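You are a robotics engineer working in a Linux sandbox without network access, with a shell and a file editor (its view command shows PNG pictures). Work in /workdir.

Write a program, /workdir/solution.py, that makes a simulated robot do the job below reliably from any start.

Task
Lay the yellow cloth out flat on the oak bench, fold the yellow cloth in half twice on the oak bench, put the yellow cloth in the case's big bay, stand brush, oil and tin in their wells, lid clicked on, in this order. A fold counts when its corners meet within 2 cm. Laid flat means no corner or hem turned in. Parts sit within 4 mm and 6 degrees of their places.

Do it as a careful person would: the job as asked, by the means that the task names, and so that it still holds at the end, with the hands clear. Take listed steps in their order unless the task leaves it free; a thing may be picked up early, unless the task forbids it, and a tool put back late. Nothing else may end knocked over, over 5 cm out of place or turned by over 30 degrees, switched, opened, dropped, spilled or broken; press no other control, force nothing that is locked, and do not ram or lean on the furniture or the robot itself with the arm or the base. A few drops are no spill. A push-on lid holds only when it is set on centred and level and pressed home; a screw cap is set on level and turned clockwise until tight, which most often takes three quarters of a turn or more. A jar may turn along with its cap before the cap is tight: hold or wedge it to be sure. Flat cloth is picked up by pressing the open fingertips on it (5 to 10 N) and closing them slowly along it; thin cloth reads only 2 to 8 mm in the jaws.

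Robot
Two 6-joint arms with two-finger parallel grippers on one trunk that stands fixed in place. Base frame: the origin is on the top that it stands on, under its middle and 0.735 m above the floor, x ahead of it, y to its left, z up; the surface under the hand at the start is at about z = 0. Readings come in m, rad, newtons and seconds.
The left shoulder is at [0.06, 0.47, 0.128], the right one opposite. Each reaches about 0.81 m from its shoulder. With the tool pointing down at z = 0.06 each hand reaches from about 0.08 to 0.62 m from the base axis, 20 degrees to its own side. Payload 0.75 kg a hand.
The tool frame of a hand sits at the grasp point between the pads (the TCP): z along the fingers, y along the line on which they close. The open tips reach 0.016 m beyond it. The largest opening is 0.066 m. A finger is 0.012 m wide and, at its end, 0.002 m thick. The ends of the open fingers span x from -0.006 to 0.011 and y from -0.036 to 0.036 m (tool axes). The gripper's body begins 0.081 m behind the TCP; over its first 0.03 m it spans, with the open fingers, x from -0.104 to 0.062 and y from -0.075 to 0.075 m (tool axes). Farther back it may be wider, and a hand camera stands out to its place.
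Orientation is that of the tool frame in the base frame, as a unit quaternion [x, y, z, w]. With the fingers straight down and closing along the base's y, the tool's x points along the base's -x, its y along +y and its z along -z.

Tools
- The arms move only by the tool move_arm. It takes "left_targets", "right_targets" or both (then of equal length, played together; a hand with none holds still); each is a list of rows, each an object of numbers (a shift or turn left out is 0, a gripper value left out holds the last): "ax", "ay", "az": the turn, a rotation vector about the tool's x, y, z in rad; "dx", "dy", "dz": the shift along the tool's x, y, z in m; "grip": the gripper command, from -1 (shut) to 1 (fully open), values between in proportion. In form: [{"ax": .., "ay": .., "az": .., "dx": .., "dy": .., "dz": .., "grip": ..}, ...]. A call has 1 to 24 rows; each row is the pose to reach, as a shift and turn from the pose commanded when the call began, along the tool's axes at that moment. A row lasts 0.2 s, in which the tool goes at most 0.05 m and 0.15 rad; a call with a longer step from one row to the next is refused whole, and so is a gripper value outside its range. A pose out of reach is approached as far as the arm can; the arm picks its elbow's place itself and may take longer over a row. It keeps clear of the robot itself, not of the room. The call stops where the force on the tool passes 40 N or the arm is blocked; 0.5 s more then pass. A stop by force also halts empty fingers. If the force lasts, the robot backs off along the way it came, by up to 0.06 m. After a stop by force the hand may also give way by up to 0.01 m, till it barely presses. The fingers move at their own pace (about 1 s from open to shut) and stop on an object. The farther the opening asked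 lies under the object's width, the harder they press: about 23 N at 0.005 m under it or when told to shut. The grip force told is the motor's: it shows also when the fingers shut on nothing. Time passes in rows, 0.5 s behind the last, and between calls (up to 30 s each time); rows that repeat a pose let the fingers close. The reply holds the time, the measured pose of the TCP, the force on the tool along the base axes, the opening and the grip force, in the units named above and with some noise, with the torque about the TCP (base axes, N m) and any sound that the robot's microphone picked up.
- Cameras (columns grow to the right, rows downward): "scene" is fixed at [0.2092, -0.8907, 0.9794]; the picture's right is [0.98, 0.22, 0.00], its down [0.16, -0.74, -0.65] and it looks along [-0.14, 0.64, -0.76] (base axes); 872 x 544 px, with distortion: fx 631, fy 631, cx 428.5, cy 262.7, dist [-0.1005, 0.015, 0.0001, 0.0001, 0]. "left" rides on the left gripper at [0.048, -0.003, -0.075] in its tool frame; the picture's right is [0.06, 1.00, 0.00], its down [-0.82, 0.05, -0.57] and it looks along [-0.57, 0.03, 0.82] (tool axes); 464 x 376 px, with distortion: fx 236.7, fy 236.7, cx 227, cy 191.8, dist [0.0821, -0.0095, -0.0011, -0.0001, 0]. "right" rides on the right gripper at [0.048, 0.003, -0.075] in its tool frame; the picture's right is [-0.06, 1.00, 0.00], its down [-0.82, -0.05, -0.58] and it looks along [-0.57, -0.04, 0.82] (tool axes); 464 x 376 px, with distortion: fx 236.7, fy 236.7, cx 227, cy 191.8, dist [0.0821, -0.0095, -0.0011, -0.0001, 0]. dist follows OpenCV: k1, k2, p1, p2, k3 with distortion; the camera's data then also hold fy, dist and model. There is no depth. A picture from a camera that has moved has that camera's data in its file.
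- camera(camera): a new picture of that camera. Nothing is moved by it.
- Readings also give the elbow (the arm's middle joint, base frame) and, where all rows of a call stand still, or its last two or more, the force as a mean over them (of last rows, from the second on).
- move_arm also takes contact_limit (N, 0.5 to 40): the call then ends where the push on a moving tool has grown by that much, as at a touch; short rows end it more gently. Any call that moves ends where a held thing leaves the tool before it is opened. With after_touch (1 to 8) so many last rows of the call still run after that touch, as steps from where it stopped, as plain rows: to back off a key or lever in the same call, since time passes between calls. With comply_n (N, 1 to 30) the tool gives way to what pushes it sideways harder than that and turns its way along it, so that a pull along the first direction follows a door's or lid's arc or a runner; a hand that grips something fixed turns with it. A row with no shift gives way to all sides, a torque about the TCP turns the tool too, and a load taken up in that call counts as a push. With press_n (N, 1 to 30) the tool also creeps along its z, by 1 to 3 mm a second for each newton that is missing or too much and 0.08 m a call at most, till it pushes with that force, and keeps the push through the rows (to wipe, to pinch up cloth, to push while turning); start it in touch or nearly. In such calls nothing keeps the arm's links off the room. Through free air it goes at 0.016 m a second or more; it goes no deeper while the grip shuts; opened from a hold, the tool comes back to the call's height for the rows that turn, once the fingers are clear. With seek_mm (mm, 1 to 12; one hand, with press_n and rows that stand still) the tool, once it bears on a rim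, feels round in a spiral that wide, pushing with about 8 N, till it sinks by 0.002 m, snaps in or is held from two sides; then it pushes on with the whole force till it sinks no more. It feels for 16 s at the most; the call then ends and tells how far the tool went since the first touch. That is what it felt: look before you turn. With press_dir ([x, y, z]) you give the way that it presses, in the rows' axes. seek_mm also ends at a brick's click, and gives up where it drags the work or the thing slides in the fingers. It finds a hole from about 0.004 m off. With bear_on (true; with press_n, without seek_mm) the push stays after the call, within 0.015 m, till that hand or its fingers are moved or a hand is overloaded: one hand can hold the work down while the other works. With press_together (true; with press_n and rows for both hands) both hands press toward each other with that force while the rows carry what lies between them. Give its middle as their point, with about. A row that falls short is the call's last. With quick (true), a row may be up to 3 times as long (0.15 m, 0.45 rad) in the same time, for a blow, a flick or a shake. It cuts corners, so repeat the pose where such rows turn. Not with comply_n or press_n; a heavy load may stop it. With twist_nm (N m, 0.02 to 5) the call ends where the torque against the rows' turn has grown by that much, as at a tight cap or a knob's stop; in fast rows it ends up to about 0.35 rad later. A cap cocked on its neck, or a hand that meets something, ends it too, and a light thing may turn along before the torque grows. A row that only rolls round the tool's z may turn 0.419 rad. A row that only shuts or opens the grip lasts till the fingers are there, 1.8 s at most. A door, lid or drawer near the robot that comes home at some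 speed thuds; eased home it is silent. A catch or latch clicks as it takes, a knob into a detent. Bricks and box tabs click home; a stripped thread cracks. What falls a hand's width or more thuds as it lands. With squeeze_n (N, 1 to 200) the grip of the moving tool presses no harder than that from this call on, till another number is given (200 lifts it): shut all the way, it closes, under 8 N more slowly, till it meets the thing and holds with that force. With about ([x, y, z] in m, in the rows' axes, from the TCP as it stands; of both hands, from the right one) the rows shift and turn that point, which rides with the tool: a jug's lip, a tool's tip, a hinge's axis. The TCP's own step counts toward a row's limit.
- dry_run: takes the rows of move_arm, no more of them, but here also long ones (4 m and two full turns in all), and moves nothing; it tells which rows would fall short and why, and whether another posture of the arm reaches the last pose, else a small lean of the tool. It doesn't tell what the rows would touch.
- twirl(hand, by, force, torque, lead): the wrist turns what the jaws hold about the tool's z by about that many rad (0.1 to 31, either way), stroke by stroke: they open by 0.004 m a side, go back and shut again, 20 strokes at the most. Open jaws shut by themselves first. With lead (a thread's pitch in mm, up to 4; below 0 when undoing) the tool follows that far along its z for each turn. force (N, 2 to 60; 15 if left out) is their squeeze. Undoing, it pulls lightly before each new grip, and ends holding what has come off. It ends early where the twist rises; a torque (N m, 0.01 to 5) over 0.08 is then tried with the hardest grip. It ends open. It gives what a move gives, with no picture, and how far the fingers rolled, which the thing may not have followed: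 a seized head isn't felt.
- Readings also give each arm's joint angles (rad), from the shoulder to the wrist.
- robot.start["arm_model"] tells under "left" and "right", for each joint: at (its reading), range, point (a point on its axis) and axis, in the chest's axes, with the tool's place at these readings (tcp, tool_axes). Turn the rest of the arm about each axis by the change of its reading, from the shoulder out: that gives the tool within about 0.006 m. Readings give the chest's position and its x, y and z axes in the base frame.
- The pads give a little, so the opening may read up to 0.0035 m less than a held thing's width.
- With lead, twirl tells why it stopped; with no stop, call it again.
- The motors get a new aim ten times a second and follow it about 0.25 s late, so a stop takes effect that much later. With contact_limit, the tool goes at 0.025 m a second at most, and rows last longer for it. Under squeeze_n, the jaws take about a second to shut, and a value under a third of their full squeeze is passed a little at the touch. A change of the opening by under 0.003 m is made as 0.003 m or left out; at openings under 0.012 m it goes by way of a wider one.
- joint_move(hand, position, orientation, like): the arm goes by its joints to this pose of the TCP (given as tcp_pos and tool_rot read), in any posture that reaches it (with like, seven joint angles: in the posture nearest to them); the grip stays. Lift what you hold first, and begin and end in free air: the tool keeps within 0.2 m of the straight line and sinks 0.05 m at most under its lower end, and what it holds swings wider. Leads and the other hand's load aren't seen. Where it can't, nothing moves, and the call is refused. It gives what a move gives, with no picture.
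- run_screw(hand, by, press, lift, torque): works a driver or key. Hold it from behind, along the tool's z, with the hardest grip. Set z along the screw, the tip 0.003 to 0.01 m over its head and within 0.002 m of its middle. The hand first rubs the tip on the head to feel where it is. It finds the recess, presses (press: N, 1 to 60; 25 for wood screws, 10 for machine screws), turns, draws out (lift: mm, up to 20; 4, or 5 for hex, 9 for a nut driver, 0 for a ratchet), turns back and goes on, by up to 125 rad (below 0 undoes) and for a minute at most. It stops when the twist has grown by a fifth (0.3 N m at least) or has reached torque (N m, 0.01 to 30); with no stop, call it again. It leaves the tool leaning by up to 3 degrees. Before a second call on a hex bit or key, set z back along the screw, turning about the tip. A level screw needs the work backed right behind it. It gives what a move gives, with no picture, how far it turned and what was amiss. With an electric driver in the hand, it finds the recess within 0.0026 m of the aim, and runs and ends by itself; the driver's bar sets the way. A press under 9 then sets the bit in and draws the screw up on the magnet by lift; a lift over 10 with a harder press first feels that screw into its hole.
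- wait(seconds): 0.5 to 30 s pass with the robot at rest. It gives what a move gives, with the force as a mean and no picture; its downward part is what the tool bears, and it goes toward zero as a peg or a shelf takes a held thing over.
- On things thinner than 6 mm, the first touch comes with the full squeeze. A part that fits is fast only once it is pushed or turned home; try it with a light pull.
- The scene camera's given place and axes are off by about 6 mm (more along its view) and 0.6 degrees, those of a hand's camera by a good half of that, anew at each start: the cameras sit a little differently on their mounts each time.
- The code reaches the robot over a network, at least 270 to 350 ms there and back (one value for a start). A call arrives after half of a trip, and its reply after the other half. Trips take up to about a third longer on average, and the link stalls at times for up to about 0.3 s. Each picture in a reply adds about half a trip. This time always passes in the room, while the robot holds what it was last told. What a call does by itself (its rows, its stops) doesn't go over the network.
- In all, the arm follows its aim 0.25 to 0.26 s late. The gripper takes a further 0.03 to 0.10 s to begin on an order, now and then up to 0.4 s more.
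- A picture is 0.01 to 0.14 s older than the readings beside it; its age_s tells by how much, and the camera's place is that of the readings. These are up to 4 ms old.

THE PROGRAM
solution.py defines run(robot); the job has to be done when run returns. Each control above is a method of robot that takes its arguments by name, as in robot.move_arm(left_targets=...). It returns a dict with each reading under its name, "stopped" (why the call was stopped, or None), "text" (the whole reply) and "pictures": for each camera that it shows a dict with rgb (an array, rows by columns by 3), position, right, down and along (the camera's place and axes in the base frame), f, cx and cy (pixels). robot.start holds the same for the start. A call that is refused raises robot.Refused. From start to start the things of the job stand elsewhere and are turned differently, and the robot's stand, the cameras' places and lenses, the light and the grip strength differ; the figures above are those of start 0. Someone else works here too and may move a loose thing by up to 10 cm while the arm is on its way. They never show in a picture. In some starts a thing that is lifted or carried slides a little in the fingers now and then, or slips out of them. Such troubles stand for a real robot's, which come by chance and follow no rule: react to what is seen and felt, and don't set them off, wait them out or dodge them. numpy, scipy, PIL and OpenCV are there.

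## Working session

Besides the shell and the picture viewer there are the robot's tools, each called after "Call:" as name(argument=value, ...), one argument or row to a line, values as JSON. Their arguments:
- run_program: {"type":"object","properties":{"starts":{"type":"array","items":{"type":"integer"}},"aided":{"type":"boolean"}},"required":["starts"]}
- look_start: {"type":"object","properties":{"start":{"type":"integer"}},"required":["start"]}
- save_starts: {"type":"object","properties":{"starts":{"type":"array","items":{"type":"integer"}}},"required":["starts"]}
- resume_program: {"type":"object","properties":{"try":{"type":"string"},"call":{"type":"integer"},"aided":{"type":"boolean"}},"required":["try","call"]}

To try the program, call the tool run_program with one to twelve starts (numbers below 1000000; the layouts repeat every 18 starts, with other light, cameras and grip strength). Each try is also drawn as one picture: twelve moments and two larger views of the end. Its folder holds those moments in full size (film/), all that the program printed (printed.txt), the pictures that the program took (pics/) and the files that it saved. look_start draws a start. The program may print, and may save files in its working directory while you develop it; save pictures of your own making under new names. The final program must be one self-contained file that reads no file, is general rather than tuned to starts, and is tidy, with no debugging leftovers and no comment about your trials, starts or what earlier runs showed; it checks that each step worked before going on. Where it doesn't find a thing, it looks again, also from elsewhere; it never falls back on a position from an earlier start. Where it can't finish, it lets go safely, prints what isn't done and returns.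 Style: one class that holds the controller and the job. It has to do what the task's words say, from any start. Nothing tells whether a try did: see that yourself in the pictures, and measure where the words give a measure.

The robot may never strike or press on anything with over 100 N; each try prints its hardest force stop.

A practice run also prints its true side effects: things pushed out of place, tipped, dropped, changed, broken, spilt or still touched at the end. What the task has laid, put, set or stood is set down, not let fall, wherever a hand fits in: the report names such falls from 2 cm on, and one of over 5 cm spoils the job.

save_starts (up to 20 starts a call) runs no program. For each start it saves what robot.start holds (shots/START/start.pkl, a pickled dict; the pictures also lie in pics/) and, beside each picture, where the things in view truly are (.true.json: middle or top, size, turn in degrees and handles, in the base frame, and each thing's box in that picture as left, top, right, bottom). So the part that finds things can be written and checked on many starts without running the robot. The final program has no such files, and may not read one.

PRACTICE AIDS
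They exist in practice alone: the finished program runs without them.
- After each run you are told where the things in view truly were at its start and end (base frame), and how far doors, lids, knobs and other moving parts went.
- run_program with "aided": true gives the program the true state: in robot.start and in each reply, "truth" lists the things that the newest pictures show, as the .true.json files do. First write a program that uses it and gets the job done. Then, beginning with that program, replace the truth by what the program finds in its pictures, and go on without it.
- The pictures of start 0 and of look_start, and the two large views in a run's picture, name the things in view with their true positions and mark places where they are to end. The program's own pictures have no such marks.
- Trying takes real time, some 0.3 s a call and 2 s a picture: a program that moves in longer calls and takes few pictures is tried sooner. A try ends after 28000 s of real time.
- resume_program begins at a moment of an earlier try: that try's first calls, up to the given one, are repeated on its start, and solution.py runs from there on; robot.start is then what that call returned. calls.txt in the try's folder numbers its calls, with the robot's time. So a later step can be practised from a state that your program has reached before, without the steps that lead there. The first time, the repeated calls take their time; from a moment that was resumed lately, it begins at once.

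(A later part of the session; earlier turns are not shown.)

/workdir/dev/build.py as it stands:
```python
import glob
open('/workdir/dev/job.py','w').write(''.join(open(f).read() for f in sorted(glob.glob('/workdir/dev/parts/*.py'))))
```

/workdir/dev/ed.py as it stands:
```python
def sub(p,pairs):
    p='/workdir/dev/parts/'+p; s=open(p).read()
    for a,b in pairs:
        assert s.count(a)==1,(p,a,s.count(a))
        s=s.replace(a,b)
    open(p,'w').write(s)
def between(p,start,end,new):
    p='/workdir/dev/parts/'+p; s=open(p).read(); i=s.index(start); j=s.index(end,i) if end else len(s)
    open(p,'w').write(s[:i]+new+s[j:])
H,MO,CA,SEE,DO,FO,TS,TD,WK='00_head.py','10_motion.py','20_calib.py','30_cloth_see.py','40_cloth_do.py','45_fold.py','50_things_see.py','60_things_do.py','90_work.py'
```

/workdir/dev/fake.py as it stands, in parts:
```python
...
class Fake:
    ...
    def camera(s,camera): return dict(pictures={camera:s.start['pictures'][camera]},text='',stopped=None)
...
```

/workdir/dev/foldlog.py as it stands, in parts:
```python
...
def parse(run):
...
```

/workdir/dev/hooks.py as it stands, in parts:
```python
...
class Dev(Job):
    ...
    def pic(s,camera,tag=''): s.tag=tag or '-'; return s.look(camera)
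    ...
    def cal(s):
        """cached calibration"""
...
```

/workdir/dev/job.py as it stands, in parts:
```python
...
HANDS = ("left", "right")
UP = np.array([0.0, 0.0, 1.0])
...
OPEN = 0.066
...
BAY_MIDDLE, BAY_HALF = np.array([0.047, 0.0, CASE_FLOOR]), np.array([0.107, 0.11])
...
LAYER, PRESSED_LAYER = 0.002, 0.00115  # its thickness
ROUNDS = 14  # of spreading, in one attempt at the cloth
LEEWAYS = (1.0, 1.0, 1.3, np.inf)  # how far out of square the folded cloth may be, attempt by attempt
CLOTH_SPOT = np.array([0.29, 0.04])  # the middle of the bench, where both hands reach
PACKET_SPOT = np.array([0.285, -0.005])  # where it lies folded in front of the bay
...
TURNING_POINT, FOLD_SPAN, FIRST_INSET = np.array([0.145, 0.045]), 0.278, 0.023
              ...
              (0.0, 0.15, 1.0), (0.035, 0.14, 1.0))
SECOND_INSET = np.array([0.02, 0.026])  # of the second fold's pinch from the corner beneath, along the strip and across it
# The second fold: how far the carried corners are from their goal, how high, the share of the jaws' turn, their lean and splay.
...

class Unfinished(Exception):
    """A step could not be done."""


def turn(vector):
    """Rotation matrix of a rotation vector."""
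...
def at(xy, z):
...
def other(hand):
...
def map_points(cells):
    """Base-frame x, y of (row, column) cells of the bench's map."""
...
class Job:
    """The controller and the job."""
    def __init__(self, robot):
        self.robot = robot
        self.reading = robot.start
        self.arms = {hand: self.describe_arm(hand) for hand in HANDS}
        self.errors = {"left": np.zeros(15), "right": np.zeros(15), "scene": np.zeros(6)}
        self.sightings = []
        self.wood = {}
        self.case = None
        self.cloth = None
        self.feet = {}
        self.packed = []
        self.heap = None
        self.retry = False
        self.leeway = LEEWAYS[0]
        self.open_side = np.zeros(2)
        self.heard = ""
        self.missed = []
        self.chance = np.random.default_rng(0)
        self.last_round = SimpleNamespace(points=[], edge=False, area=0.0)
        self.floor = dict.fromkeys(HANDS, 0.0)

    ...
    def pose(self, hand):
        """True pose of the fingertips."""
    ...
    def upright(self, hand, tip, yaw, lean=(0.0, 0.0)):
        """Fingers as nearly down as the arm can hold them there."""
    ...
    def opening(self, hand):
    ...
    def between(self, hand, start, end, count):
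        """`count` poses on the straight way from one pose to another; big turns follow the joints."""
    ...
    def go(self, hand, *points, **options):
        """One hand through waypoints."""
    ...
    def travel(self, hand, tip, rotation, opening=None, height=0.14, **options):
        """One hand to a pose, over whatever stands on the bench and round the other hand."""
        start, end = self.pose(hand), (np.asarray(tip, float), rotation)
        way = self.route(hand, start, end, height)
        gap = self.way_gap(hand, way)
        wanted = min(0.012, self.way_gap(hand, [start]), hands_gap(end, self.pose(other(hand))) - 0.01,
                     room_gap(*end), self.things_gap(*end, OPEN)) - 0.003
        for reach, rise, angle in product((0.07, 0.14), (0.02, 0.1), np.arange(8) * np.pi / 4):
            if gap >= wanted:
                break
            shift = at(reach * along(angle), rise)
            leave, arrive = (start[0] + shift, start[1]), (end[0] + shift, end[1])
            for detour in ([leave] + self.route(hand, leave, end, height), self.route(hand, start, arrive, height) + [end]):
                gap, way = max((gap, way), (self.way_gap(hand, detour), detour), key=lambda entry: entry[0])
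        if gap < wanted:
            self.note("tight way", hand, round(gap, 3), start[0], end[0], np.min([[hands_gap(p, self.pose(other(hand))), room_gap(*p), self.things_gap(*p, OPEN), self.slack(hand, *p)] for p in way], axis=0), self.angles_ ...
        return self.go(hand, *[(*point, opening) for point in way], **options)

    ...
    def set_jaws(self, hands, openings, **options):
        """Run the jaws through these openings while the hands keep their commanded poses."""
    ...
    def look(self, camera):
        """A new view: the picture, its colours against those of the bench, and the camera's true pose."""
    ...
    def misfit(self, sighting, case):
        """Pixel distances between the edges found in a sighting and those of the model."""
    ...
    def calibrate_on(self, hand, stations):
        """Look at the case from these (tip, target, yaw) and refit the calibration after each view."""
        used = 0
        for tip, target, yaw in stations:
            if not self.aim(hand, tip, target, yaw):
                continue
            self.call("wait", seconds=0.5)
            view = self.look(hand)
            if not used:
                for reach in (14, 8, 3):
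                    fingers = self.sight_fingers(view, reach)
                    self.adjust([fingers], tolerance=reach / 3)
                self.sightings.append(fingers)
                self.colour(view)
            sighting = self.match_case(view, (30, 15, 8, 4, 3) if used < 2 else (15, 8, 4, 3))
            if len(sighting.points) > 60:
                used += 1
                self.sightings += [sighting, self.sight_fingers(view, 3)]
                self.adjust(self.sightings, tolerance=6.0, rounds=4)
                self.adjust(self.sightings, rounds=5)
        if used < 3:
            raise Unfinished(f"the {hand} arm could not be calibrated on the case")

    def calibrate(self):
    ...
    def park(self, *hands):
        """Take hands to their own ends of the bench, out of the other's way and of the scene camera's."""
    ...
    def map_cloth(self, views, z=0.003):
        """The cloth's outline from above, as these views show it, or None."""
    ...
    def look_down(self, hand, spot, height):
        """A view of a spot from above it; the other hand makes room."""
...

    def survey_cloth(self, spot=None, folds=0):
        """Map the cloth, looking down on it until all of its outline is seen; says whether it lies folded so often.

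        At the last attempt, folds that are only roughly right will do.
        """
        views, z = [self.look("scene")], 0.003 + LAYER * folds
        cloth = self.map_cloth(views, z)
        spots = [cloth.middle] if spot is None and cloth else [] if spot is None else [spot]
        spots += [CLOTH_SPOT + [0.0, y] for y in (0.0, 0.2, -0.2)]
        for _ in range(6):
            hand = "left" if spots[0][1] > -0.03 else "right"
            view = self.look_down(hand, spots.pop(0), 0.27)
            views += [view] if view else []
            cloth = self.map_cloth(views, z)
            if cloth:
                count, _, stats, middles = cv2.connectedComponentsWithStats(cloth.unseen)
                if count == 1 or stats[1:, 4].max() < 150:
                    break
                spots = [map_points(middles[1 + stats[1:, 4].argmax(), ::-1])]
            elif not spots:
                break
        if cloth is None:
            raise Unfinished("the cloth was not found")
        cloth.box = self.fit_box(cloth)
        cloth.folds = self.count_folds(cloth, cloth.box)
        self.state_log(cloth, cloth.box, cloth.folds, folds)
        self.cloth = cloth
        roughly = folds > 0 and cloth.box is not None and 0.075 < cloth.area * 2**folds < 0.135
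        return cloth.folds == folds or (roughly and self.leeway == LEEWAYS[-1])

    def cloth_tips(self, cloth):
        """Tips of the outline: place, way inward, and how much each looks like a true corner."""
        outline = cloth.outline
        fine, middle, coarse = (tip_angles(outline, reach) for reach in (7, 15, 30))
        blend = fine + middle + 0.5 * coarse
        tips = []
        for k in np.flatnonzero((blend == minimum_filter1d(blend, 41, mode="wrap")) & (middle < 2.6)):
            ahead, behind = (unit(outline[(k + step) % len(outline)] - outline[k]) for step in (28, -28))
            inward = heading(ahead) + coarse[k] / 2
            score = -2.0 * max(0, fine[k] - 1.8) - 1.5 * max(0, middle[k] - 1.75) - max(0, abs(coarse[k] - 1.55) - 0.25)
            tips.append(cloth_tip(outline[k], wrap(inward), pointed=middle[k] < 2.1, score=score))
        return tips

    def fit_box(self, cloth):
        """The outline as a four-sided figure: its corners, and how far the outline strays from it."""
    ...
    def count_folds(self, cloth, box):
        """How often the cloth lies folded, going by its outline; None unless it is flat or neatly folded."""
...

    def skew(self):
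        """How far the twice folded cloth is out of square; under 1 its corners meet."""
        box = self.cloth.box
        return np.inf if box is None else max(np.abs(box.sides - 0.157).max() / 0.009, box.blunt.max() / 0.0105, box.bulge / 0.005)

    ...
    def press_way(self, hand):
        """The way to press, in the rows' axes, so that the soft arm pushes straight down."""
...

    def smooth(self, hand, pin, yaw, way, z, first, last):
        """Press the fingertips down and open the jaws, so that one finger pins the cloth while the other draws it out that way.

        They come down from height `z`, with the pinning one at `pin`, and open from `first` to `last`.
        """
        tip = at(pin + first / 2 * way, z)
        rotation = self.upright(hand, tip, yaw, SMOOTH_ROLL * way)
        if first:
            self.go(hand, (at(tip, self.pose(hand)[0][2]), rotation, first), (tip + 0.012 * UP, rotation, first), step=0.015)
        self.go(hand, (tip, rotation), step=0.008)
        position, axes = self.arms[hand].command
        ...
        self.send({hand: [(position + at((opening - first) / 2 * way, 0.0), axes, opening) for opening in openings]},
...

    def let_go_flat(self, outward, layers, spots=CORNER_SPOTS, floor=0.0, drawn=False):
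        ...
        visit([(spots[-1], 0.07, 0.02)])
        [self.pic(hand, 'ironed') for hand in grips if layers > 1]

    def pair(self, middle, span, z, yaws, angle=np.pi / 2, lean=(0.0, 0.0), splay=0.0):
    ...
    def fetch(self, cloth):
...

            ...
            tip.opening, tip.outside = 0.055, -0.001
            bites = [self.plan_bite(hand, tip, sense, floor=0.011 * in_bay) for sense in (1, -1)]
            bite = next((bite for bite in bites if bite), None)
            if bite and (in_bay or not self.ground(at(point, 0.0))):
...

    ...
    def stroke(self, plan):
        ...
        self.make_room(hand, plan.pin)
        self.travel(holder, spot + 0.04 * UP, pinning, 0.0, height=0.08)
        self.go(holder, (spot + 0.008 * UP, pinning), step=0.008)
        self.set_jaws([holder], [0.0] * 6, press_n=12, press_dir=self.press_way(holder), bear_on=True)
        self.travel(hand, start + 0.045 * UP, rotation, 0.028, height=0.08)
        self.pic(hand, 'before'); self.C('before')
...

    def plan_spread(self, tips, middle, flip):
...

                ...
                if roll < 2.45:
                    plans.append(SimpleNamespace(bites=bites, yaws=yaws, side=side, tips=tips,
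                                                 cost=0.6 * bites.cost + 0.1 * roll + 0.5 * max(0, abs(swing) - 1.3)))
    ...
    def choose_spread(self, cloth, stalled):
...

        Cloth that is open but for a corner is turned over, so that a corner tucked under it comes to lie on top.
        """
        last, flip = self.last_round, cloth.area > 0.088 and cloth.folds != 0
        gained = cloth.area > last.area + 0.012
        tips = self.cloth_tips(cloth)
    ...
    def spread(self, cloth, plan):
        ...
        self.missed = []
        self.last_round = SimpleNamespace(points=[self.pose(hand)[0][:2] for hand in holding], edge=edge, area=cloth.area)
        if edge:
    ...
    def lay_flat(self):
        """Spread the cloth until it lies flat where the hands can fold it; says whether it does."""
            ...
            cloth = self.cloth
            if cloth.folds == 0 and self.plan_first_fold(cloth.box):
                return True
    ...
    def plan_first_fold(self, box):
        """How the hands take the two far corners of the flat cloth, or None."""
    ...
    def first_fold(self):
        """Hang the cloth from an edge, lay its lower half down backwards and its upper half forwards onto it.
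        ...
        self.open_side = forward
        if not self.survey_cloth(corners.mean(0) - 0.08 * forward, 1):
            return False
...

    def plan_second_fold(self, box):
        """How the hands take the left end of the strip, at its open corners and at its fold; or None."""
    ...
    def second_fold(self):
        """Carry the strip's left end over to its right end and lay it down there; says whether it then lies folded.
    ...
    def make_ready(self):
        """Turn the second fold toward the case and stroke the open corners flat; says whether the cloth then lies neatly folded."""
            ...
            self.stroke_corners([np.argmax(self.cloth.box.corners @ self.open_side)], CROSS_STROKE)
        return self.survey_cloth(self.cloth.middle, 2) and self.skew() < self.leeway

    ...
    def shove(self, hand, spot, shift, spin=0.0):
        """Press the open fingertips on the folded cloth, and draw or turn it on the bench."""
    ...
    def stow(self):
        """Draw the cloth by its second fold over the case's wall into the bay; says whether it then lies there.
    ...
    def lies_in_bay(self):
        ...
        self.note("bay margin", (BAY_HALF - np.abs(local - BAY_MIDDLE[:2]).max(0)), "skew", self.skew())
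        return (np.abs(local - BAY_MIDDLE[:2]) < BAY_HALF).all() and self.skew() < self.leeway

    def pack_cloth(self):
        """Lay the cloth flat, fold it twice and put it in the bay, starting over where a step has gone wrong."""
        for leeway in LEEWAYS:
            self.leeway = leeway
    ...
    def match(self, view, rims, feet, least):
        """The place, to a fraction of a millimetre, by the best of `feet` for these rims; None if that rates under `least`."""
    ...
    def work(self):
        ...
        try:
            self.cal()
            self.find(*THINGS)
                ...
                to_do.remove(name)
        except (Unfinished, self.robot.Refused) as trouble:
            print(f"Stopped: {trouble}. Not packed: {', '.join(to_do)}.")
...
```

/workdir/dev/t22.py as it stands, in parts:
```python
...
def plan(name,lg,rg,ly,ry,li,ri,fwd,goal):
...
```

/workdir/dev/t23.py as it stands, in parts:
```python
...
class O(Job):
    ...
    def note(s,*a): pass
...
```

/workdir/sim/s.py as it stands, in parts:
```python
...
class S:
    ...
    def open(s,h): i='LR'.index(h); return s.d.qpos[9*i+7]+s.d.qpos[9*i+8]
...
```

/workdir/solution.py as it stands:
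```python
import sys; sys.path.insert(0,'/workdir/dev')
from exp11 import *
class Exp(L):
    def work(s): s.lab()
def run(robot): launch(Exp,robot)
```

```bash
cd /workdir/dev; cp -r parts parts_078; cp job.py job_078.py; cat > ed_079.py <<'E'
from ed import *
import re,glob
# ---- strip the dev hooks
sub(MO,[('''        if gap < wanted:
            self.note("tight way"''','''        self.note("tight way"''')])
sub(DO,[("        [self.pic(hand, 'ironed') for hand in grips if layers > 1]\n","")])
for f in sorted(glob.glob('/workdir/dev/parts/*.py')):
    L=[l for l in open(f) if not re.match(r'\s+self\.(note|C|gaps|st|tt|rel|pic|state_log|ck)\(',l)]
    s=''.join(L).replace('self.cal()','self.calibrate()').replace('raise Unfinished(','raise RuntimeError(')
    open(f,'w').write(s)
sub(H,[('''class Unfinished(Exception):
    """A step could not be done."""


''',''),
('LEEWAYS = (1.0, 1.0, 1.3, np.inf)  # how far out of square the folded cloth may be, attempt by attempt\n',
 'PATIENCE = 2400  # s; until then, folds that are out of square are done over\n'),
('np.array([0.02, 0.026])','np.array([0.029, 0.026])')])
sub(MO,[("        self.leeway = LEEWAYS[0]\n",""),
("SimpleNamespace(points=[], edge=False, area=0.0)","SimpleNamespace(points=[], edge=False, area=0.0, tucked=False)")])
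between(SEE,"    def survey_cloth","    def cloth_tips",'''    def look_over(self, spot, z):
        """Map the cloth, looking down on it until all of its outline is seen; None if it is not found."""
        views = [self.look("scene")]
        cloth = self.map_cloth(views, z)
        spots = [cloth.middle] if spot is None and cloth else [] if spot is None else [spot]
        spots += [CLOTH_SPOT + [0.0, y] for y in (0.0, 0.2, -0.2)]
        for _ in range(6):
            hand = "left" if spots[0][1] > -0.03 else "right"
            view = self.look_down(hand, spots.pop(0), 0.27)
            views += [view] if view else []
            cloth = self.map_cloth(views, z)
            if cloth:
                count, _, stats, middles = cv2.connectedComponentsWithStats(cloth.unseen)
                if count == 1 or stats[1:, 4].max() < 150:
                    break
                spots = [map_points(middles[1 + stats[1:, 4].argmax(), ::-1])]
            elif not spots:
                break
        return cloth

    def survey_cloth(self, spot=None, folds=0):
        """Find the cloth and measure it; says whether it lies folded so often.

        Once there is no time left to start over, folds that are only roughly right will do.
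        """
        z = 0.003 + LAYER * folds
        cloth = self.look_over(spot, z)
        if cloth is None:
            self.free_fingers()
            cloth = self.look_over(None, z)
        if cloth is None:
            raise RuntimeError("the cloth was not found")
        cloth.box = self.fit_box(cloth)
        cloth.folds = self.count_folds(cloth, cloth.box)
        self.cloth = cloth
        roughly = folds > 0 and cloth.box is not None and 0.075 < cloth.area * 2**folds < 0.135
        return cloth.folds == folds or (roughly and not self.has_time())

''')
between(SEE,"    def skew",None,'''    def is_square(self):
        """Whether the twice folded cloth has the size, the straight sides and the sharp corners of layers that meet."""
        box = self.cloth.box
        return box is not None and np.abs(box.sides - 0.157).max() < 0.009 and box.blunt.max() < 0.01 and box.bulge < 0.0035

    def has_time(self):
        return self.reading["clock"] < PATIENCE

''')
sub(DO,[
("for sense in (1, -1)]\n            bite = next","for sense in self.chance.permutation([1, -1])]\n            bite = next"),
("SimpleNamespace(points=[], edge=False, area=0.0)","SimpleNamespace(points=[], edge=False, area=0.0, tucked=False)"),
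('''        self.travel(holder, spot + 0.04 * UP, pinning, 0.0, height=0.08)
        self.go(holder, (spot + 0.008 * UP, pinning), step=0.008)
        self.set_jaws([holder], [0.0] * 6, press_n=12, press_dir=self.press_way(holder), bear_on=True)
''','''        self.pin(holder, spot, pinning)
'''),
('''    def smooth(self, hand, pin''','''    def pin(self, hand, spot, rotation):
        """Press the shut fingertips on the cloth, and leave them pressing."""
        self.travel(hand, spot + 0.04 * UP, rotation, 0.0, height=0.08)
        self.go(hand, (spot + 0.008 * UP, rotation), step=0.008)
        self.set_jaws([hand], [0.0] * 6, press_n=12, press_dir=self.press_way(hand), bear_on=True)

    def free_fingers(self):
        """Bring cloth that has caught on a finger back to the middle of the bench, pin it there and draw the finger out."""
        self.park(*HANDS)
        for hand, side in zip(HANDS, (1, -1)):
            view, holder = self.look(hand), other(hand)
            if (view.yellowness - view.redness > 0.55).mean() > 0.02:
                *tips, away, spot = [at(CLOTH_SPOT + [0.0, side * y], z) for y, z in
                                     ((0.2, 0.3), (-0.1, 0.25), (0.02, 0.12), (0.14, 0.03), (0.2, 0.25), (-0.06, 0.0))]
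                self.go(hand, *[(tip, self.upright(hand, tip, 0.0), OPEN) for tip in tips], step=0.025)
                rotation = self.upright(holder, spot, 0.0)
                self.pin(holder, spot, rotation)
                self.go(hand, (away, self.upright(hand, away, 0.0)), step=0.015)
                self.go(holder, (spot + 0.07 * UP, rotation, 0.02), step=0.015)
                self.park(*HANDS)

    def smooth(self, hand, pin'''),
("side=side, tips=tips,","side=side, flip=flip,"),
('''        Cloth that is open but for a corner is turned over, so that a corner tucked under it comes to lie on top.
        """
        last, flip = self.last_round, cloth.area > 0.088 and cloth.folds != 0
''','''        Cloth that stays open but for a corner is turned over, so that a corner tucked under it comes to lie on top.
        """
        last = self.last_round
        flip = last.tucked and cloth.area > NEARLY_OPEN and cloth.folds != 0
'''),
("for hand in holding], edge=edge, area=cloth.area)","for hand in holding], edge=edge, area=cloth.area,\n                                          tucked=cloth.area > NEARLY_OPEN and not plan.flip)"),
("if cloth.folds == 0 and self.plan_first_fold(cloth.box):","if cloth.folds == 0 and (cloth.area > SMOOTH or stalls > 1) and self.plan_first_fold(cloth.box):"),
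])
sub(H,[("ROUNDS = 14","NEARLY_OPEN, SMOOTH = 0.088, 0.0932  # the area that it covers with a corner turned in, and without a wrinkle\nROUNDS = 14")])
between(FO,"        if not self.survey_cloth(corners.mean(0) - 0.08 * forward, 1):","    def plan_second_fold",'''        return self.survey_cloth(corners.mean(0) - 0.08 * forward, 1) and self.centre_strip(left)

    def centre_strip(self, left):
        """Draw the once folded cloth along itself, clear of the case and to where both hands reach its left end.

        Says whether it still lies folded.
        """
        box = self.cloth.box
        for off in TURNING_POINT[1] - self.cloth.middle[1] - np.arange(0.0, 0.05, 0.012):
            far = abs(off) > 0.015
            shift = far * (off + 0.008) * left
            if self.plan_second_fold(SimpleNamespace(corners=box.corners + shift, tips=box.tips + shift)):
                break
        if not far:
            return True
        self.shove("left" if off > 0 else "right", self.cloth.middle + 0.11 * np.sign(off) * left, 1.1 * off * left)
        return self.survey_cloth(self.cloth.middle + off * left, 1)

''')
sub(FO,[("return self.survey_cloth(self.cloth.middle, 2) and self.skew() < self.leeway","return self.survey_cloth(self.cloth.middle, 2) and (self.is_square() or not self.has_time())"),
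("< BAY_HALF).all() and self.skew() < self.leeway","< BAY_HALF).all() and (self.is_square() or not self.has_time())")])
between(FO,"        for leeway in LEEWAYS:",None,'''        while self.has_time():
            self.survey_cloth()
            if self.lay_flat() and self.first_fold() and self.second_fold() and self.make_ready() and self.stow():
                if not self.is_square():
                    print("The cloth is in the bay, but its corners may not meet within 2 cm.")
                return
            print("The cloth does not lie as it should; starting over with it.")
        raise RuntimeError("the cloth could not be laid flat, folded and put in the bay")
''')
sub(WK,[("except (Unfinished, self.robot.Refused) as trouble:","except Exception as trouble:")])
E
python3 ed_079.py && python3 build.py && python3 -m pyflakes job.py; grep -n "self\.\(note\|C\|gaps\|st\|tt\|rel\|pic\|state_log\|ck\|skew\|leeway\)\b\|Unfinished\|plan.tips" job.py; diff job_078.py job.py | grep '^<' | grep -v "self\.\(note\|C\|gaps\|st\|tt\|rel\|pic\|state_log\|ck\)(" | head -100; cat fake.py; cat t26.py; cat t27.py; cat ev.py
```

```text
< LEEWAYS = (1.0, 1.0, 1.3, np.inf)  # how far out of square the folded cloth may be, attempt by attempt
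< SECOND_INSET = np.array([0.02, 0.026])  # of the second fold's pinch from the corner beneath, along the strip and across it
< class Unfinished(Exception):
<     """A step could not be done."""
< 
< 
<         self.leeway = LEEWAYS[0]
<         self.last_round = SimpleNamespace(points=[], edge=False, area=0.0)
<         if gap < wanted:
<             raise Unfinished(f"the {hand} arm could not be calibrated on the case")
<             raise Unfinished("the case was not found")
<     def survey_cloth(self, spot=None, folds=0):
<         """Map the cloth, looking down on it until all of its outline is seen; says whether it lies folded so often.
< 
<         At the last attempt, folds that are only roughly right will do.
<         """
<         views, z = [self.look("scene")], 0.003 + LAYER * folds
<             raise Unfinished("the cloth was not found")
<         return cloth.folds == folds or (roughly and self.leeway == LEEWAYS[-1])
<     def skew(self):
<         """How far the twice folded cloth is out of square; under 1 its corners meet."""
<         return np.inf if box is None else max(np.abs(box.sides - 0.157).max() / 0.009, box.blunt.max() / 0.0105, box.bulge / 0.005)
<             bites = [self.plan_bite(hand, tip, sense, floor=0.011 * in_bay) for sense in (1, -1)]
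<             raise Unfinished("the cloth lies where the hands cannot take it")
<         self.last_round = SimpleNamespace(points=[], edge=False, area=0.0)
<         self.travel(holder, spot + 0.04 * UP, pinning, 0.0, height=0.08)
<         self.go(holder, (spot + 0.008 * UP, pinning), step=0.008)
<         self.set_jaws([holder], [0.0] * 6, press_n=12, press_dir=self.press_way(holder), bear_on=True)
<                     plans.append(SimpleNamespace(bites=bites, yaws=yaws, side=side, tips=tips,
<         Cloth that is open but for a corner is turned over, so that a corner tucked under it comes to lie on top.
<         last, flip = self.last_round, cloth.area > 0.088 and cloth.folds != 0
<         self.last_round = SimpleNamespace(points=[self.pose(hand)[0][:2] for hand in holding], edge=edge, area=cloth.area)
<             if cloth.folds == 0 and self.plan_first_fold(cloth.box):
<         if not self.survey_cloth(corners.mean(0) - 0.08 * forward, 1):
<             return False
<         off = TURNING_POINT[1] - self.cloth.middle[1]
<         if not self.plan_second_fold(self.cloth.box):
<             off = min(off, -0.016)
<         if abs(off) < 0.015:
<         way = np.sign(off) * left
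<         self.shove("left" if off > 0 else "right", self.cloth.middle + 0.11 * way, 1.1 * abs(off) * way)
<         return self.survey_cloth(self.cloth.middle + abs(off) * way, 1)
<         return self.survey_cloth(self.cloth.middle, 2) and self.skew() < self.leeway
<         return (np.abs(local - BAY_MIDDLE[:2]) < BAY_HALF).all() and self.skew() < self.leeway
<         for leeway in LEEWAYS:
<             self.leeway = leeway
<                 if self.skew() > 1.0:
<         raise Unfinished("the cloth could not be laid flat, folded and put in the bay")
<             raise Unfinished(f"the {missing[0]} was not found standing on the bench")
<                 raise Unfinished("the case was not found again")
<             raise Unfinished(f"the {name} stands where no hand can take it")
<                 raise Unfinished("the things could not be cleared out of the cloth's way")
<         raise Unfinished(f"the {name} could not be put in its place")
<             self.cal()
<         except (Unfinished, self.robot.Refused) as trouble:
"""kinematic stand-in robot, to catch plain errors before a run"""
import sys; sys.path.insert(0,'/workdir/dev')
from hooks import *
class Fake:
    class Refused(Exception): pass
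    def __init__(s,k):
        s.start=pickle.load(open(f'/workdir/shots/{k}/start.pkl','rb')); s.r={k:v for k,v in s.start.items() if k not in('pictures','arm_model')}
        import json,glob
        s.start['truth']=s.r['truth']=json.load(open(glob.glob(f'/workdir/shots/{k}/pics/*scene*.true.json')[0]))
        T=s.r['truth']; s.start['truth']=s.r['truth']=T if isinstance(T,list) else T['things']
        s.r['text']=''; s.r['stopped']=None
    def move_arm(s,**k):
        for h in HANDS:
            rows=k.get(h+'_targets')
            if not rows: continue
            assert len(rows)<=24
            r=rows[-1]; R=Rotation.from_quat(s.r[h+'_tool_rot']).as_matrix()
            s.r[h+'_tcp_pos']=np.array(s.r[h+'_tcp_pos'])+R@[r['dx'],r['dy'],r['dz']]
            s.r[h+'_tool_rot']=Rotation.from_matrix(R@turn([r['ax'],r['ay'],r['az']])).as_quat()
            if 'grip' in r: s.r[h+'_opening']=max(.002,(r['grip']+1)/2*OPEN)
        s.r['clock']+=.2*len(k.get('left_targets') or k['right_targets'])+.8
        return dict(s.r)
    def joint_move(s,**k): return dict(s.r)
    def wait(s,**k): return dict(s.r)
    def camera(s,camera): return dict(pictures={camera:s.start['pictures'][camera]},text='',stopped=None)
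    def dry_run(s,**k): return dict(text='',stopped=None)
import sys; sys.path.insert(0,'/workdir/dev'); sys.path.insert(0,'/workdir')
from fake import *
import solution
os.chdir('/workdir/tmp')
E=solution.Exp
E.calibrate_on=lambda s,h,L:[s.aim(h,*x) for x in L]
E.cal=E.calibrate
E.ck=lambda s,t='':0
E.find=lambda s,*n:s.feet.update({k:np.array([.3+.05*i,.45,0]) for i,k in enumerate(n)})
E.pack=lambda s,n:0
E.follow_case=lambda s,*a:True
E.sight_tip=lambda s,h,b:b.point
B=lambda x0,x1,y0,y1:[[x1,y1],[x0,y1],[x0,y0],[x1,y0]]
FAR=B(.185,.495,-.122,.19); NEAR=B(.13,.44,-.122,.19); dy=float(sys.argv[2]) if len(sys.argv)>2 else 0
ST=B(.18,.336,-.114+dy,.198+dy); PK=B(.18,.338,-.114+dy,.044+dy); P2=B(.2,.358,-.085,.073)
S=lambda *L:[(*x,.157)[:4] for x in L]
ONE=[(None,None,0),(None,FAR,3),(None,FAR,2),(None,FAR,1),(None,NEAR,0),(None,NEAR,0),(0,NEAR,1),(0,NEAR,-1),(1,B(.18,.336,-.07,.24),-1),(1,ST,-1),(2,PK,-1),(2,P2,-1)]
BY=B(.21,.365,-.365,-.21)
steps=iter(S(*ONE,(2,P2,-1,.18),(2,P2,-1),(2,BY,-1),(None,None,0),(0,NEAR,-1),(1,ST,-1),(2,PK,-1),*[(2,P2,-1)]*9))
cur=[None]; real=E.survey_cloth; mp=E.map_cloth
def sv(s,*a):
    cur[0]=next(steps); s.reading['clock']=s.robot.r['clock']=100; return real(s,*a)
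def mc(s,*a):
    cl=mp(s,*a); c=cur[0][1]
    if c is not None and cl is not None:
        c=np.array(c); cl.outline=resample(c); cl.area=np.prod(np.ptp(c,axis=0)); cl.middle=cl.outline.mean(0); cl.unseen*=0
    return cl
E.survey_cloth=sv; E.map_cloth=mc
def fb(s,cl):
    c=cur[0][1]
    if c is None: return None
    c=np.array(c); return SimpleNamespace(corners=c,tips=c,sides=np.ones(4)*cur[0][3],bulge=0.,blunt=(np.arange(4)==cur[0][2])*.024,points=np.zeros(4))
E.fit_box=fb
E.count_folds=lambda s,c,b:cur[0][0]
E.corner_ahead=lambda s,v,side:np.array([.33,.035+side*.153])
solution.run(Fake(int(sys.argv[1]) if len(sys.argv)>1 else 7))
from fake import *
from exp11 import L
from foldlog import parse
os.chdir('/workdir/tmp')
for k in (8,9,5):
    name=f'076_start{k}'; n=[n for n,t in parse(name) if t.startswith('STATE') and 'made bay' in t][-1]
    f=Fake(k); s=L(f,f'/workdir/runs/{name}/ck_{n}.pkl'); s.reading=pickle.load(open(f'/workdir/runs/{name}/ck_{n}.pkl','rb'))['reading']; f.r.update({a:b for a,b in s.reading.items() if a!='pictures'}); f.r['text']=''
    off=Off(name); i=max(j for j,e in enumerate(off.L) if e["n"]<=n); cl=s.map_cloth([off.view(i)],0.012); s.open_side=along(s.case[2]+.75*np.pi)
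    s.fetch(cl); print(open('log.txt').read()[:900], s.pose('right')[0], cl.middle)
import sys,re,ast,glob,numpy as np
from foldlog import parse
from itertools import combinations
P=lambda t:np.array(ast.literal_eval(re.search(r'\[\[.*\]\]',t).group(0)))
f=lambda a:str(np.round(a).astype(int).tolist()).replace(' ','')
n2=lambda v:int(round(np.hypot(*v[:2])))
def gap(T):
    g=[n2(T[i]-T[j]) for i,j in combinations(range(4),2)]; return max(g)
def g1(T):
    a=min(([(0,1),(2,3)],[(0,3),(1,2)]),key=lambda p:sum(n2(T[i]-T[j]) for i,j in p)); a=sorted(a,key=lambda p:-T[p[0],1]); return [n2(T[i]-T[j]) for i,j in a]
G=lambda T:f(g1(T)) if gap(T)>250 else str(gap(T))
if __name__=='__main__':
 for d in sorted(glob.glob(f'/workdir/runs/{sys.argv[1]}_start*'),key=lambda d:int(d.split('start')[1])):
    o=[]; op=0
    for n,t in parse(d.split('/')[-1]):
        if t.startswith('STATE'):
            m=re.match(r'STATE seen (\S+) made (\S+) area (\S+) open (\S+) (.*)',t); op=float(m[4]); b=ast.literal_eval(m[5])
            o.append(f'|@{n} {int(op*100)}'+(f' S{m[1]}' if m[1]!='None' else '')+(f' b{f(b[2])}' if op>.88 and b else ''))
        elif t.startswith('STROKES') and t.split()[1]!='0': o.append('str%d/%s'%(t.count("('"),t.split()[1]))
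        elif t.startswith('CLOTH folded'): o.append('F:'+G(P(t)))
        elif t.startswith('CLOTH after') and op<.6: o.append('>'+G(P(t)))
        elif re.match('CLOTH (bay|slid|raised|in) ',t): o.append(t.split()[1]+':'+G(P(t)))
        elif t.startswith('pinch') and 'False' in t: o.append('miss')
        elif re.match('IN BAY|FORCED|UNFIN',t) or 'Error' in t: o.append(t[:30])
    print(d.split('start')[1],' '.join(o))
python3.13: No module named pyflakes
```

```bash
cd /workdir/dev; cat > wrap_tail.py <<'E'


import sys, time, pickle, traceback
np.set_printoptions(precision=4, suppress=True, linewidth=170)
mm = lambda x: np.round(np.asarray(x) * 1000).astype(int).tolist()


class Exp(Job):
    """Logs a practice run."""
    until, end = 1080, 1380

    def __init__(s, robot):
        s.n = 0; s.truth = robot.start.get('truth'); s.last = {}; Job.__init__(s, robot)
        s.views = []; s.maps = []; s.t0 = time.time(); s.f = open('log.txt', 'w', buffering=1)
    def say(s, *a): print(f"[{s.n} t={s.reading['clock']:.0f} rt={time.time()-s.t0:.0f}]", *a, file=s.f)
    def call(s, control, **k):
        s.n += 1; r = Job.call(s, control, **k)
        if r.get('truth'):
            s.truth = r['truth']; s.last.update({t['name']: t for t in s.truth})
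        if control != 'camera':
            ex = [l[:150] for l in r['text'].split('\n') if l and not l.startswith(('left_', 'right_', 'chest', 'clock', 'stops so far', 'left joints', 'right joints'))]
            if ex: s.say('   !', ex)
        return r
    def cl(s): return s.last.get('yellow cloth', dict(own_corners=np.zeros((4, 3)), lies_open=0, top_z=0))
    def C(s, tag): s.say('CLOTH', tag, mm(s.cl()['own_corners']), s.cl()['lies_open'], s.cl()['top_z'])
    def look(s, camera):
        v = Job.look(s, camera)
        e = {k: x for k, x in v.__dict__.items() if k in ('camera', 'dist', 'lens', 'given', 'angles', 'opening', 'pos', 'rot', 'tool')}
        e.update(png=cv2.imencode('.png', v.rgb)[1], tag=sys._getframe(1).f_code.co_name, truth=list(s.last.values()), n=s.n); s.views.append(e)
        return v
    def log_state(s, made, i0):
        cl = s.cloth; b = cl.box; s.C('survey')
        s.say('STATE seen', s.count_folds(cl, b), 'made', made, 'area', round(cl.area, 4), 'open', s.cl()['lies_open'], b and (mm(b.sides), round(float(b.bulge) * 1e3, 1), mm(b.blunt), b.points.round(1).tolist()))
        s.maps.append(dict(views=range(i0, len(s.views)), truth=np.array(s.cl()['own_corners'])))
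    def survey_cloth(s, spot=None, folds=0):
        if s.truth and (not folds and s.reading['clock'] > s.until or s.reading['clock'] > s.end): raise RuntimeError('time')
        i0 = len(s.views); r = Job.survey_cloth(s, spot, folds); s.log_state(folds, i0); return r
    def lies_in_bay(s):
        r = Job.lies_in_bay(s); s.C('bay'); s.log_state('bay', len(s.views) - 1); s.say('IN BAY', r); return r
    def is_square(s):
        r = Job.is_square(s); s.say('SQUARE', r); return r
    def calibrate(s):
        Job.calibrate(s)
        s.say([(x.view.camera[0], len(x.points), round(float(np.sqrt(np.mean(s.misfit(x, s.case)**2))), 1)) for x in s.sightings if x.thing == 'case'], s.case)
    def clear_bench(s):
        s.say('FOUND', {k: mm(v) for k, v in s.feet.items()}, {k: mm(v['centre']) for k, v in s.last.items()}); Job.clear_bench(s); s.say('CLEARED')
    def lay_lower_half(s, yaws):
        r = Job.lay_lower_half(s, yaws); s.C('half'); s.say('corners', r if r is None else mm(r)); return r
    def nip(s, hand, bite, floor=0.0):
        r = Job.nip(s, hand, bite, floor); s.say('pinch', hand, bite.point, 'yaw', round(bite.yaw, 2), 'tilt', bite.tilt, r, s.opening(hand)); return r
    def corner_beneath(s, guess):
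        r = Job.corner_beneath(s, guess); s.say('beneath', guess, r); s.C('beneath'); return r
    def spread(s, cloth, plan):
        s.say('SPREAD flip', plan.flip, 'side', plan.side); Job.spread(s, cloth, plan)
    def stroke_corners(s, corners, stroke):
        r = Job.stroke_corners(s, corners, stroke); s.say('STROKES', len(corners), "('" * r); s.C('after'); return r
    def let_go_flat(s, outward, layers, *a, **k):
        s.C('down'); [s.say('', h, s.pose(h)[0]) for h in outward]; Job.let_go_flat(s, outward, layers, *a, **k); s.C('folded' if layers == 2 else 'flat')
    def shove(s, *a):
        Job.shove(s, *a); s.C('slid')
    def fetch(s, cl):
        s.say('FETCH', s.open_side); Job.fetch(s, cl)
    def free_fingers(s):
        s.say('FREE FINGERS'); Job.free_fingers(s)
    def pack(s, name):
        if s.truth and s.reading['clock'] > s.end: raise RuntimeError('time')
        s.say('PACK', name); Job.pack(s, name)
    def clear_hands(s):
        Job.clear_hands(s)
    def pack_cloth(s):
        try: Job.pack_cloth(s)
        except Exception: traceback.print_exc(file=s.f); raise
    def finish(s):
        d = {k: v for k, v in s.__dict__.items() if k not in ('robot', 'views', 'f', 't0')}; d['sightings'] = []
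        pickle.dump(dict(views=s.views, state=d), open('log.pkl', 'wb')); s.say('END')


def run(robot):
    job = Exp(robot)
    try: job.work()
    finally: job.finish()
E
cat job.py wrap_tail.py > ../solution.py
sed -i 's/^E.cal=E.calibrate$//' t26.py
python3 - <<'E'
import ast,sys,builtins
src=open('/workdir/dev/job.py').read(); T=ast.parse(src)
import re
names=[t.id for n in T.body if isinstance(n,ast.Assign) for x in n.targets for t in ast.walk(x) if isinstance(t,ast.Name)]+[n.name for n in ast.walk(T) if isinstance(n,ast.FunctionDef)]+[a.name for n in T.body if isinstance(n,(ast.Import,ast.ImportFrom)) for a in n.names]
print('unused',[n for n in names if len(re.findall(r'\b'+n+r'\b',src))<2])
C=[n for n in T.body if isinstance(n,ast.ClassDef)][0]; meth={f.name for f in C.body if isinstance(f,ast.FunctionDef)}
attrs={(a.attr) for a in ast.walk(C) if isinstance(a,ast.Attribute) and isinstance(a.value,ast.Name) and a.value.id=='self'}
st={a.attr for a in ast.walk(C) if isinstance(a,ast.Attribute) and isinstance(a.value,ast.Name) and a.value.id=='self' and isinstance(a.ctx,ast.Store)}
print('undefined',attrs-meth-st)
G=set(names)|set(dir(builtins))|{'np','Job'}
for f in ast.walk(T):
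    if isinstance(f,ast.FunctionDef) and (f in T.body or f in C.body):
        S={n.id for n in ast.walk(f) if isinstance(n,ast.Name) and isinstance(n.ctx,ast.Store)}|{a.arg for n in ast.walk(f) if isinstance(n,ast.arguments) for a in n.args+n.kwonlyargs+[x for x in (n.vararg,n.kwarg) if x]}|{n.name for n in ast.walk(f) if isinstance(n,ast.ExceptHandler)}
        Ld={n.id for n in ast.walk(f) if isinstance(n,ast.Name) and isinstance(n.ctx,ast.Load)}
        if Ld-S-G or S-Ld-{'_','self'}: print(f.name,'undef',Ld-S-G,'unused',S-Ld-{'_','self'})
print('long',[(i+1,len(l)) for i,l in enumerate(src.split('\n')) if len(l)>132])
E
time python3 t26.py 13; cut -c1-150 ../tmp/log.txt | grep -v "^.*CLOTH" | head -90
```

```text
unused ['on_plane', '__init__', 'numpy']
undefined set()
sync undef set() unused {None}
cloth_tips undef set() unused {'behind'}
long [(95, 136), (547, 134), (1098, 134), (1247, 146), (1658, 133), (1929, 133)]
Stopped: 'centre'. Not packed: cloth, brush, oil, tin, lid.
[18 t=44 rt=1] [('s', 134, 0.9)] [ 0.2298 -0.2871 -0.0084]
[19 t=48 rt=1] END
real	0m1.495s
user	0m1.380s
sys	0m0.130s
```

```bash
cd /workdir/dev; cat wrap_tail.py; wc -l job.py; ls parts
```

```text
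import sys, time, pickle, traceback
np.set_printoptions(precision=4, suppress=True, linewidth=170)
mm = lambda x: np.round(np.asarray(x) * 1000).astype(int).tolist()


class Exp(Job):
    """Logs a practice run."""
    until, end = 1080, 1380

    def __init__(s, robot):
        s.n = 0; s.truth = robot.start.get('truth'); s.last = {}; Job.__init__(s, robot)
        s.views = []; s.maps = []; s.t0 = time.time(); s.f = open('log.txt', 'w', buffering=1)
    def say(s, *a): print(f"[{s.n} t={s.reading['clock']:.0f} rt={time.time()-s.t0:.0f}]", *a, file=s.f)
    def call(s, control, **k):
        s.n += 1; r = Job.call(s, control, **k)
        if r.get('truth'):
            s.truth = r['truth']; s.last.update({t['name']: t for t in s.truth})
        if control != 'camera':
            ex = [l[:150] for l in r['text'].split('\n') if l and not l.startswith(('left_', 'right_', 'chest', 'clock', 'stops so far', 'left joints', 'right joints'))]
            if ex: s.say('   !', ex)
        return r
    def cl(s): return s.last.get('yellow cloth', dict(own_corners=np.zeros((4, 3)), lies_open=0, top_z=0))
    def C(s, tag): s.say('CLOTH', tag, mm(s.cl()['own_corners']), s.cl()['lies_open'], s.cl()['top_z'])
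    def look(s, camera):
        v = Job.look(s, camera)
        e = {k: x for k, x in v.__dict__.items() if k in ('camera', 'dist', 'lens', 'given', 'angles', 'opening', 'pos', 'rot', 'tool')}
        e.update(png=cv2.imencode('.png', v.rgb)[1], tag=sys._getframe(1).f_code.co_name, truth=list(s.last.values()), n=s.n); s.views.append(e)
        return v
    def log_state(s, made, i0):
        cl = s.cloth; b = cl.box; s.C('survey')
        s.say('STATE seen', s.count_folds(cl, b), 'made', made, 'area', round(cl.area, 4), 'open', s.cl()['lies_open'], b and (mm(b.sides), round(float(b.bulge) * 1e3, 1), mm(b.blunt), b.points.round(1).tolist()))
        s.maps.append(dict(views=range(i0, len(s.views)), truth=np.array(s.cl()['own_corners'])))
    def survey_cloth(s, spot=None, folds=0):
        if s.truth and (not folds and s.reading['clock'] > s.until or s.reading['clock'] > s.end): raise RuntimeError('time')
        i0 = len(s.views); r = Job.survey_cloth(s, spot, folds); s.log_state(folds, i0); return r
    def lies_in_bay(s):
        r = Job.lies_in_bay(s); s.C('bay'); s.log_state('bay', len(s.views) - 1); s.say('IN BAY', r); return r
    def is_square(s):
        r = Job.is_square(s); s.say('SQUARE', r); return r
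    def calibrate(s):
        Job.calibrate(s)
        s.say([(x.view.camera[0], len(x.points), round(float(np.sqrt(np.mean(s.misfit(x, s.case)**2))), 1)) for x in s.sightings if x.thing == 'case'], s.case)
    def clear_bench(s):
        s.say('FOUND', {k: mm(v) for k, v in s.feet.items()}, {k: mm(v['centre']) for k, v in s.last.items()}); Job.clear_bench(s); s.say('CLEARED')
    def lay_lower_half(s, yaws):
        r = Job.lay_lower_half(s, yaws); s.C('half'); s.say('corners', r if r is None else mm(r)); return r
    def nip(s, hand, bite, floor=0.0):
        r = Job.nip(s, hand, bite, floor); s.say('pinch', hand, bite.point, 'yaw', round(bite.yaw, 2), 'tilt', bite.tilt, r, s.opening(hand)); return r
    def corner_beneath(s, guess):
        r = Job.corner_beneath(s, guess); s.say('beneath', guess, r); s.C('beneath'); return r
    def spread(s, cloth, plan):
        s.say('SPREAD flip', plan.flip, 'side', plan.side); Job.spread(s, cloth, plan)
    def stroke_corners(s, corners, stroke):
        r = Job.stroke_corners(s, corners, stroke); s.say('STROKES', len(corners), "('" * r); s.C('after'); return r
    def let_go_flat(s, outward, layers, *a, **k):
        s.C('down'); [s.say('', h, s.pose(h)[0]) for h in outward]; Job.let_go_flat(s, outward, layers, *a, **k); s.C('folded' if layers == 2 else 'flat')
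    def shove(s, *a):
        Job.shove(s, *a); s.C('slid')
    def fetch(s, cl):
        s.say('FETCH', s.open_side); Job.fetch(s, cl)
    def free_fingers(s):
        s.say('FREE FINGERS'); Job.free_fingers(s)
    def pack(s, name):
        if s.truth and s.reading['clock'] > s.end: raise RuntimeError('time')
        s.say('PACK', name); Job.pack(s, name)
    def clear_hands(s):
        Job.clear_hands(s)
    def pack_cloth(s):
        try: Job.pack_cloth(s)
        except Exception: traceback.print_exc(file=s.f); raise
    def finish(s):
        d = {k: v for k, v in s.__dict__.items() if k not in ('robot', 'views', 'f', 't0')}; d['sightings'] = []
        pickle.dump(dict(views=s.views, state=d), open('log.pkl', 'wb')); s.say('END')


def run(robot):
    job = Exp(robot)
    try: job.work()
    finally: job.finish()
2145 job.py
00_head.py
10_motion.py
20_calib.py
30_cloth_see.py
40_cloth_do.py
45_fold.py
50_things_see.py
60_things_do.py
90_work.py
```

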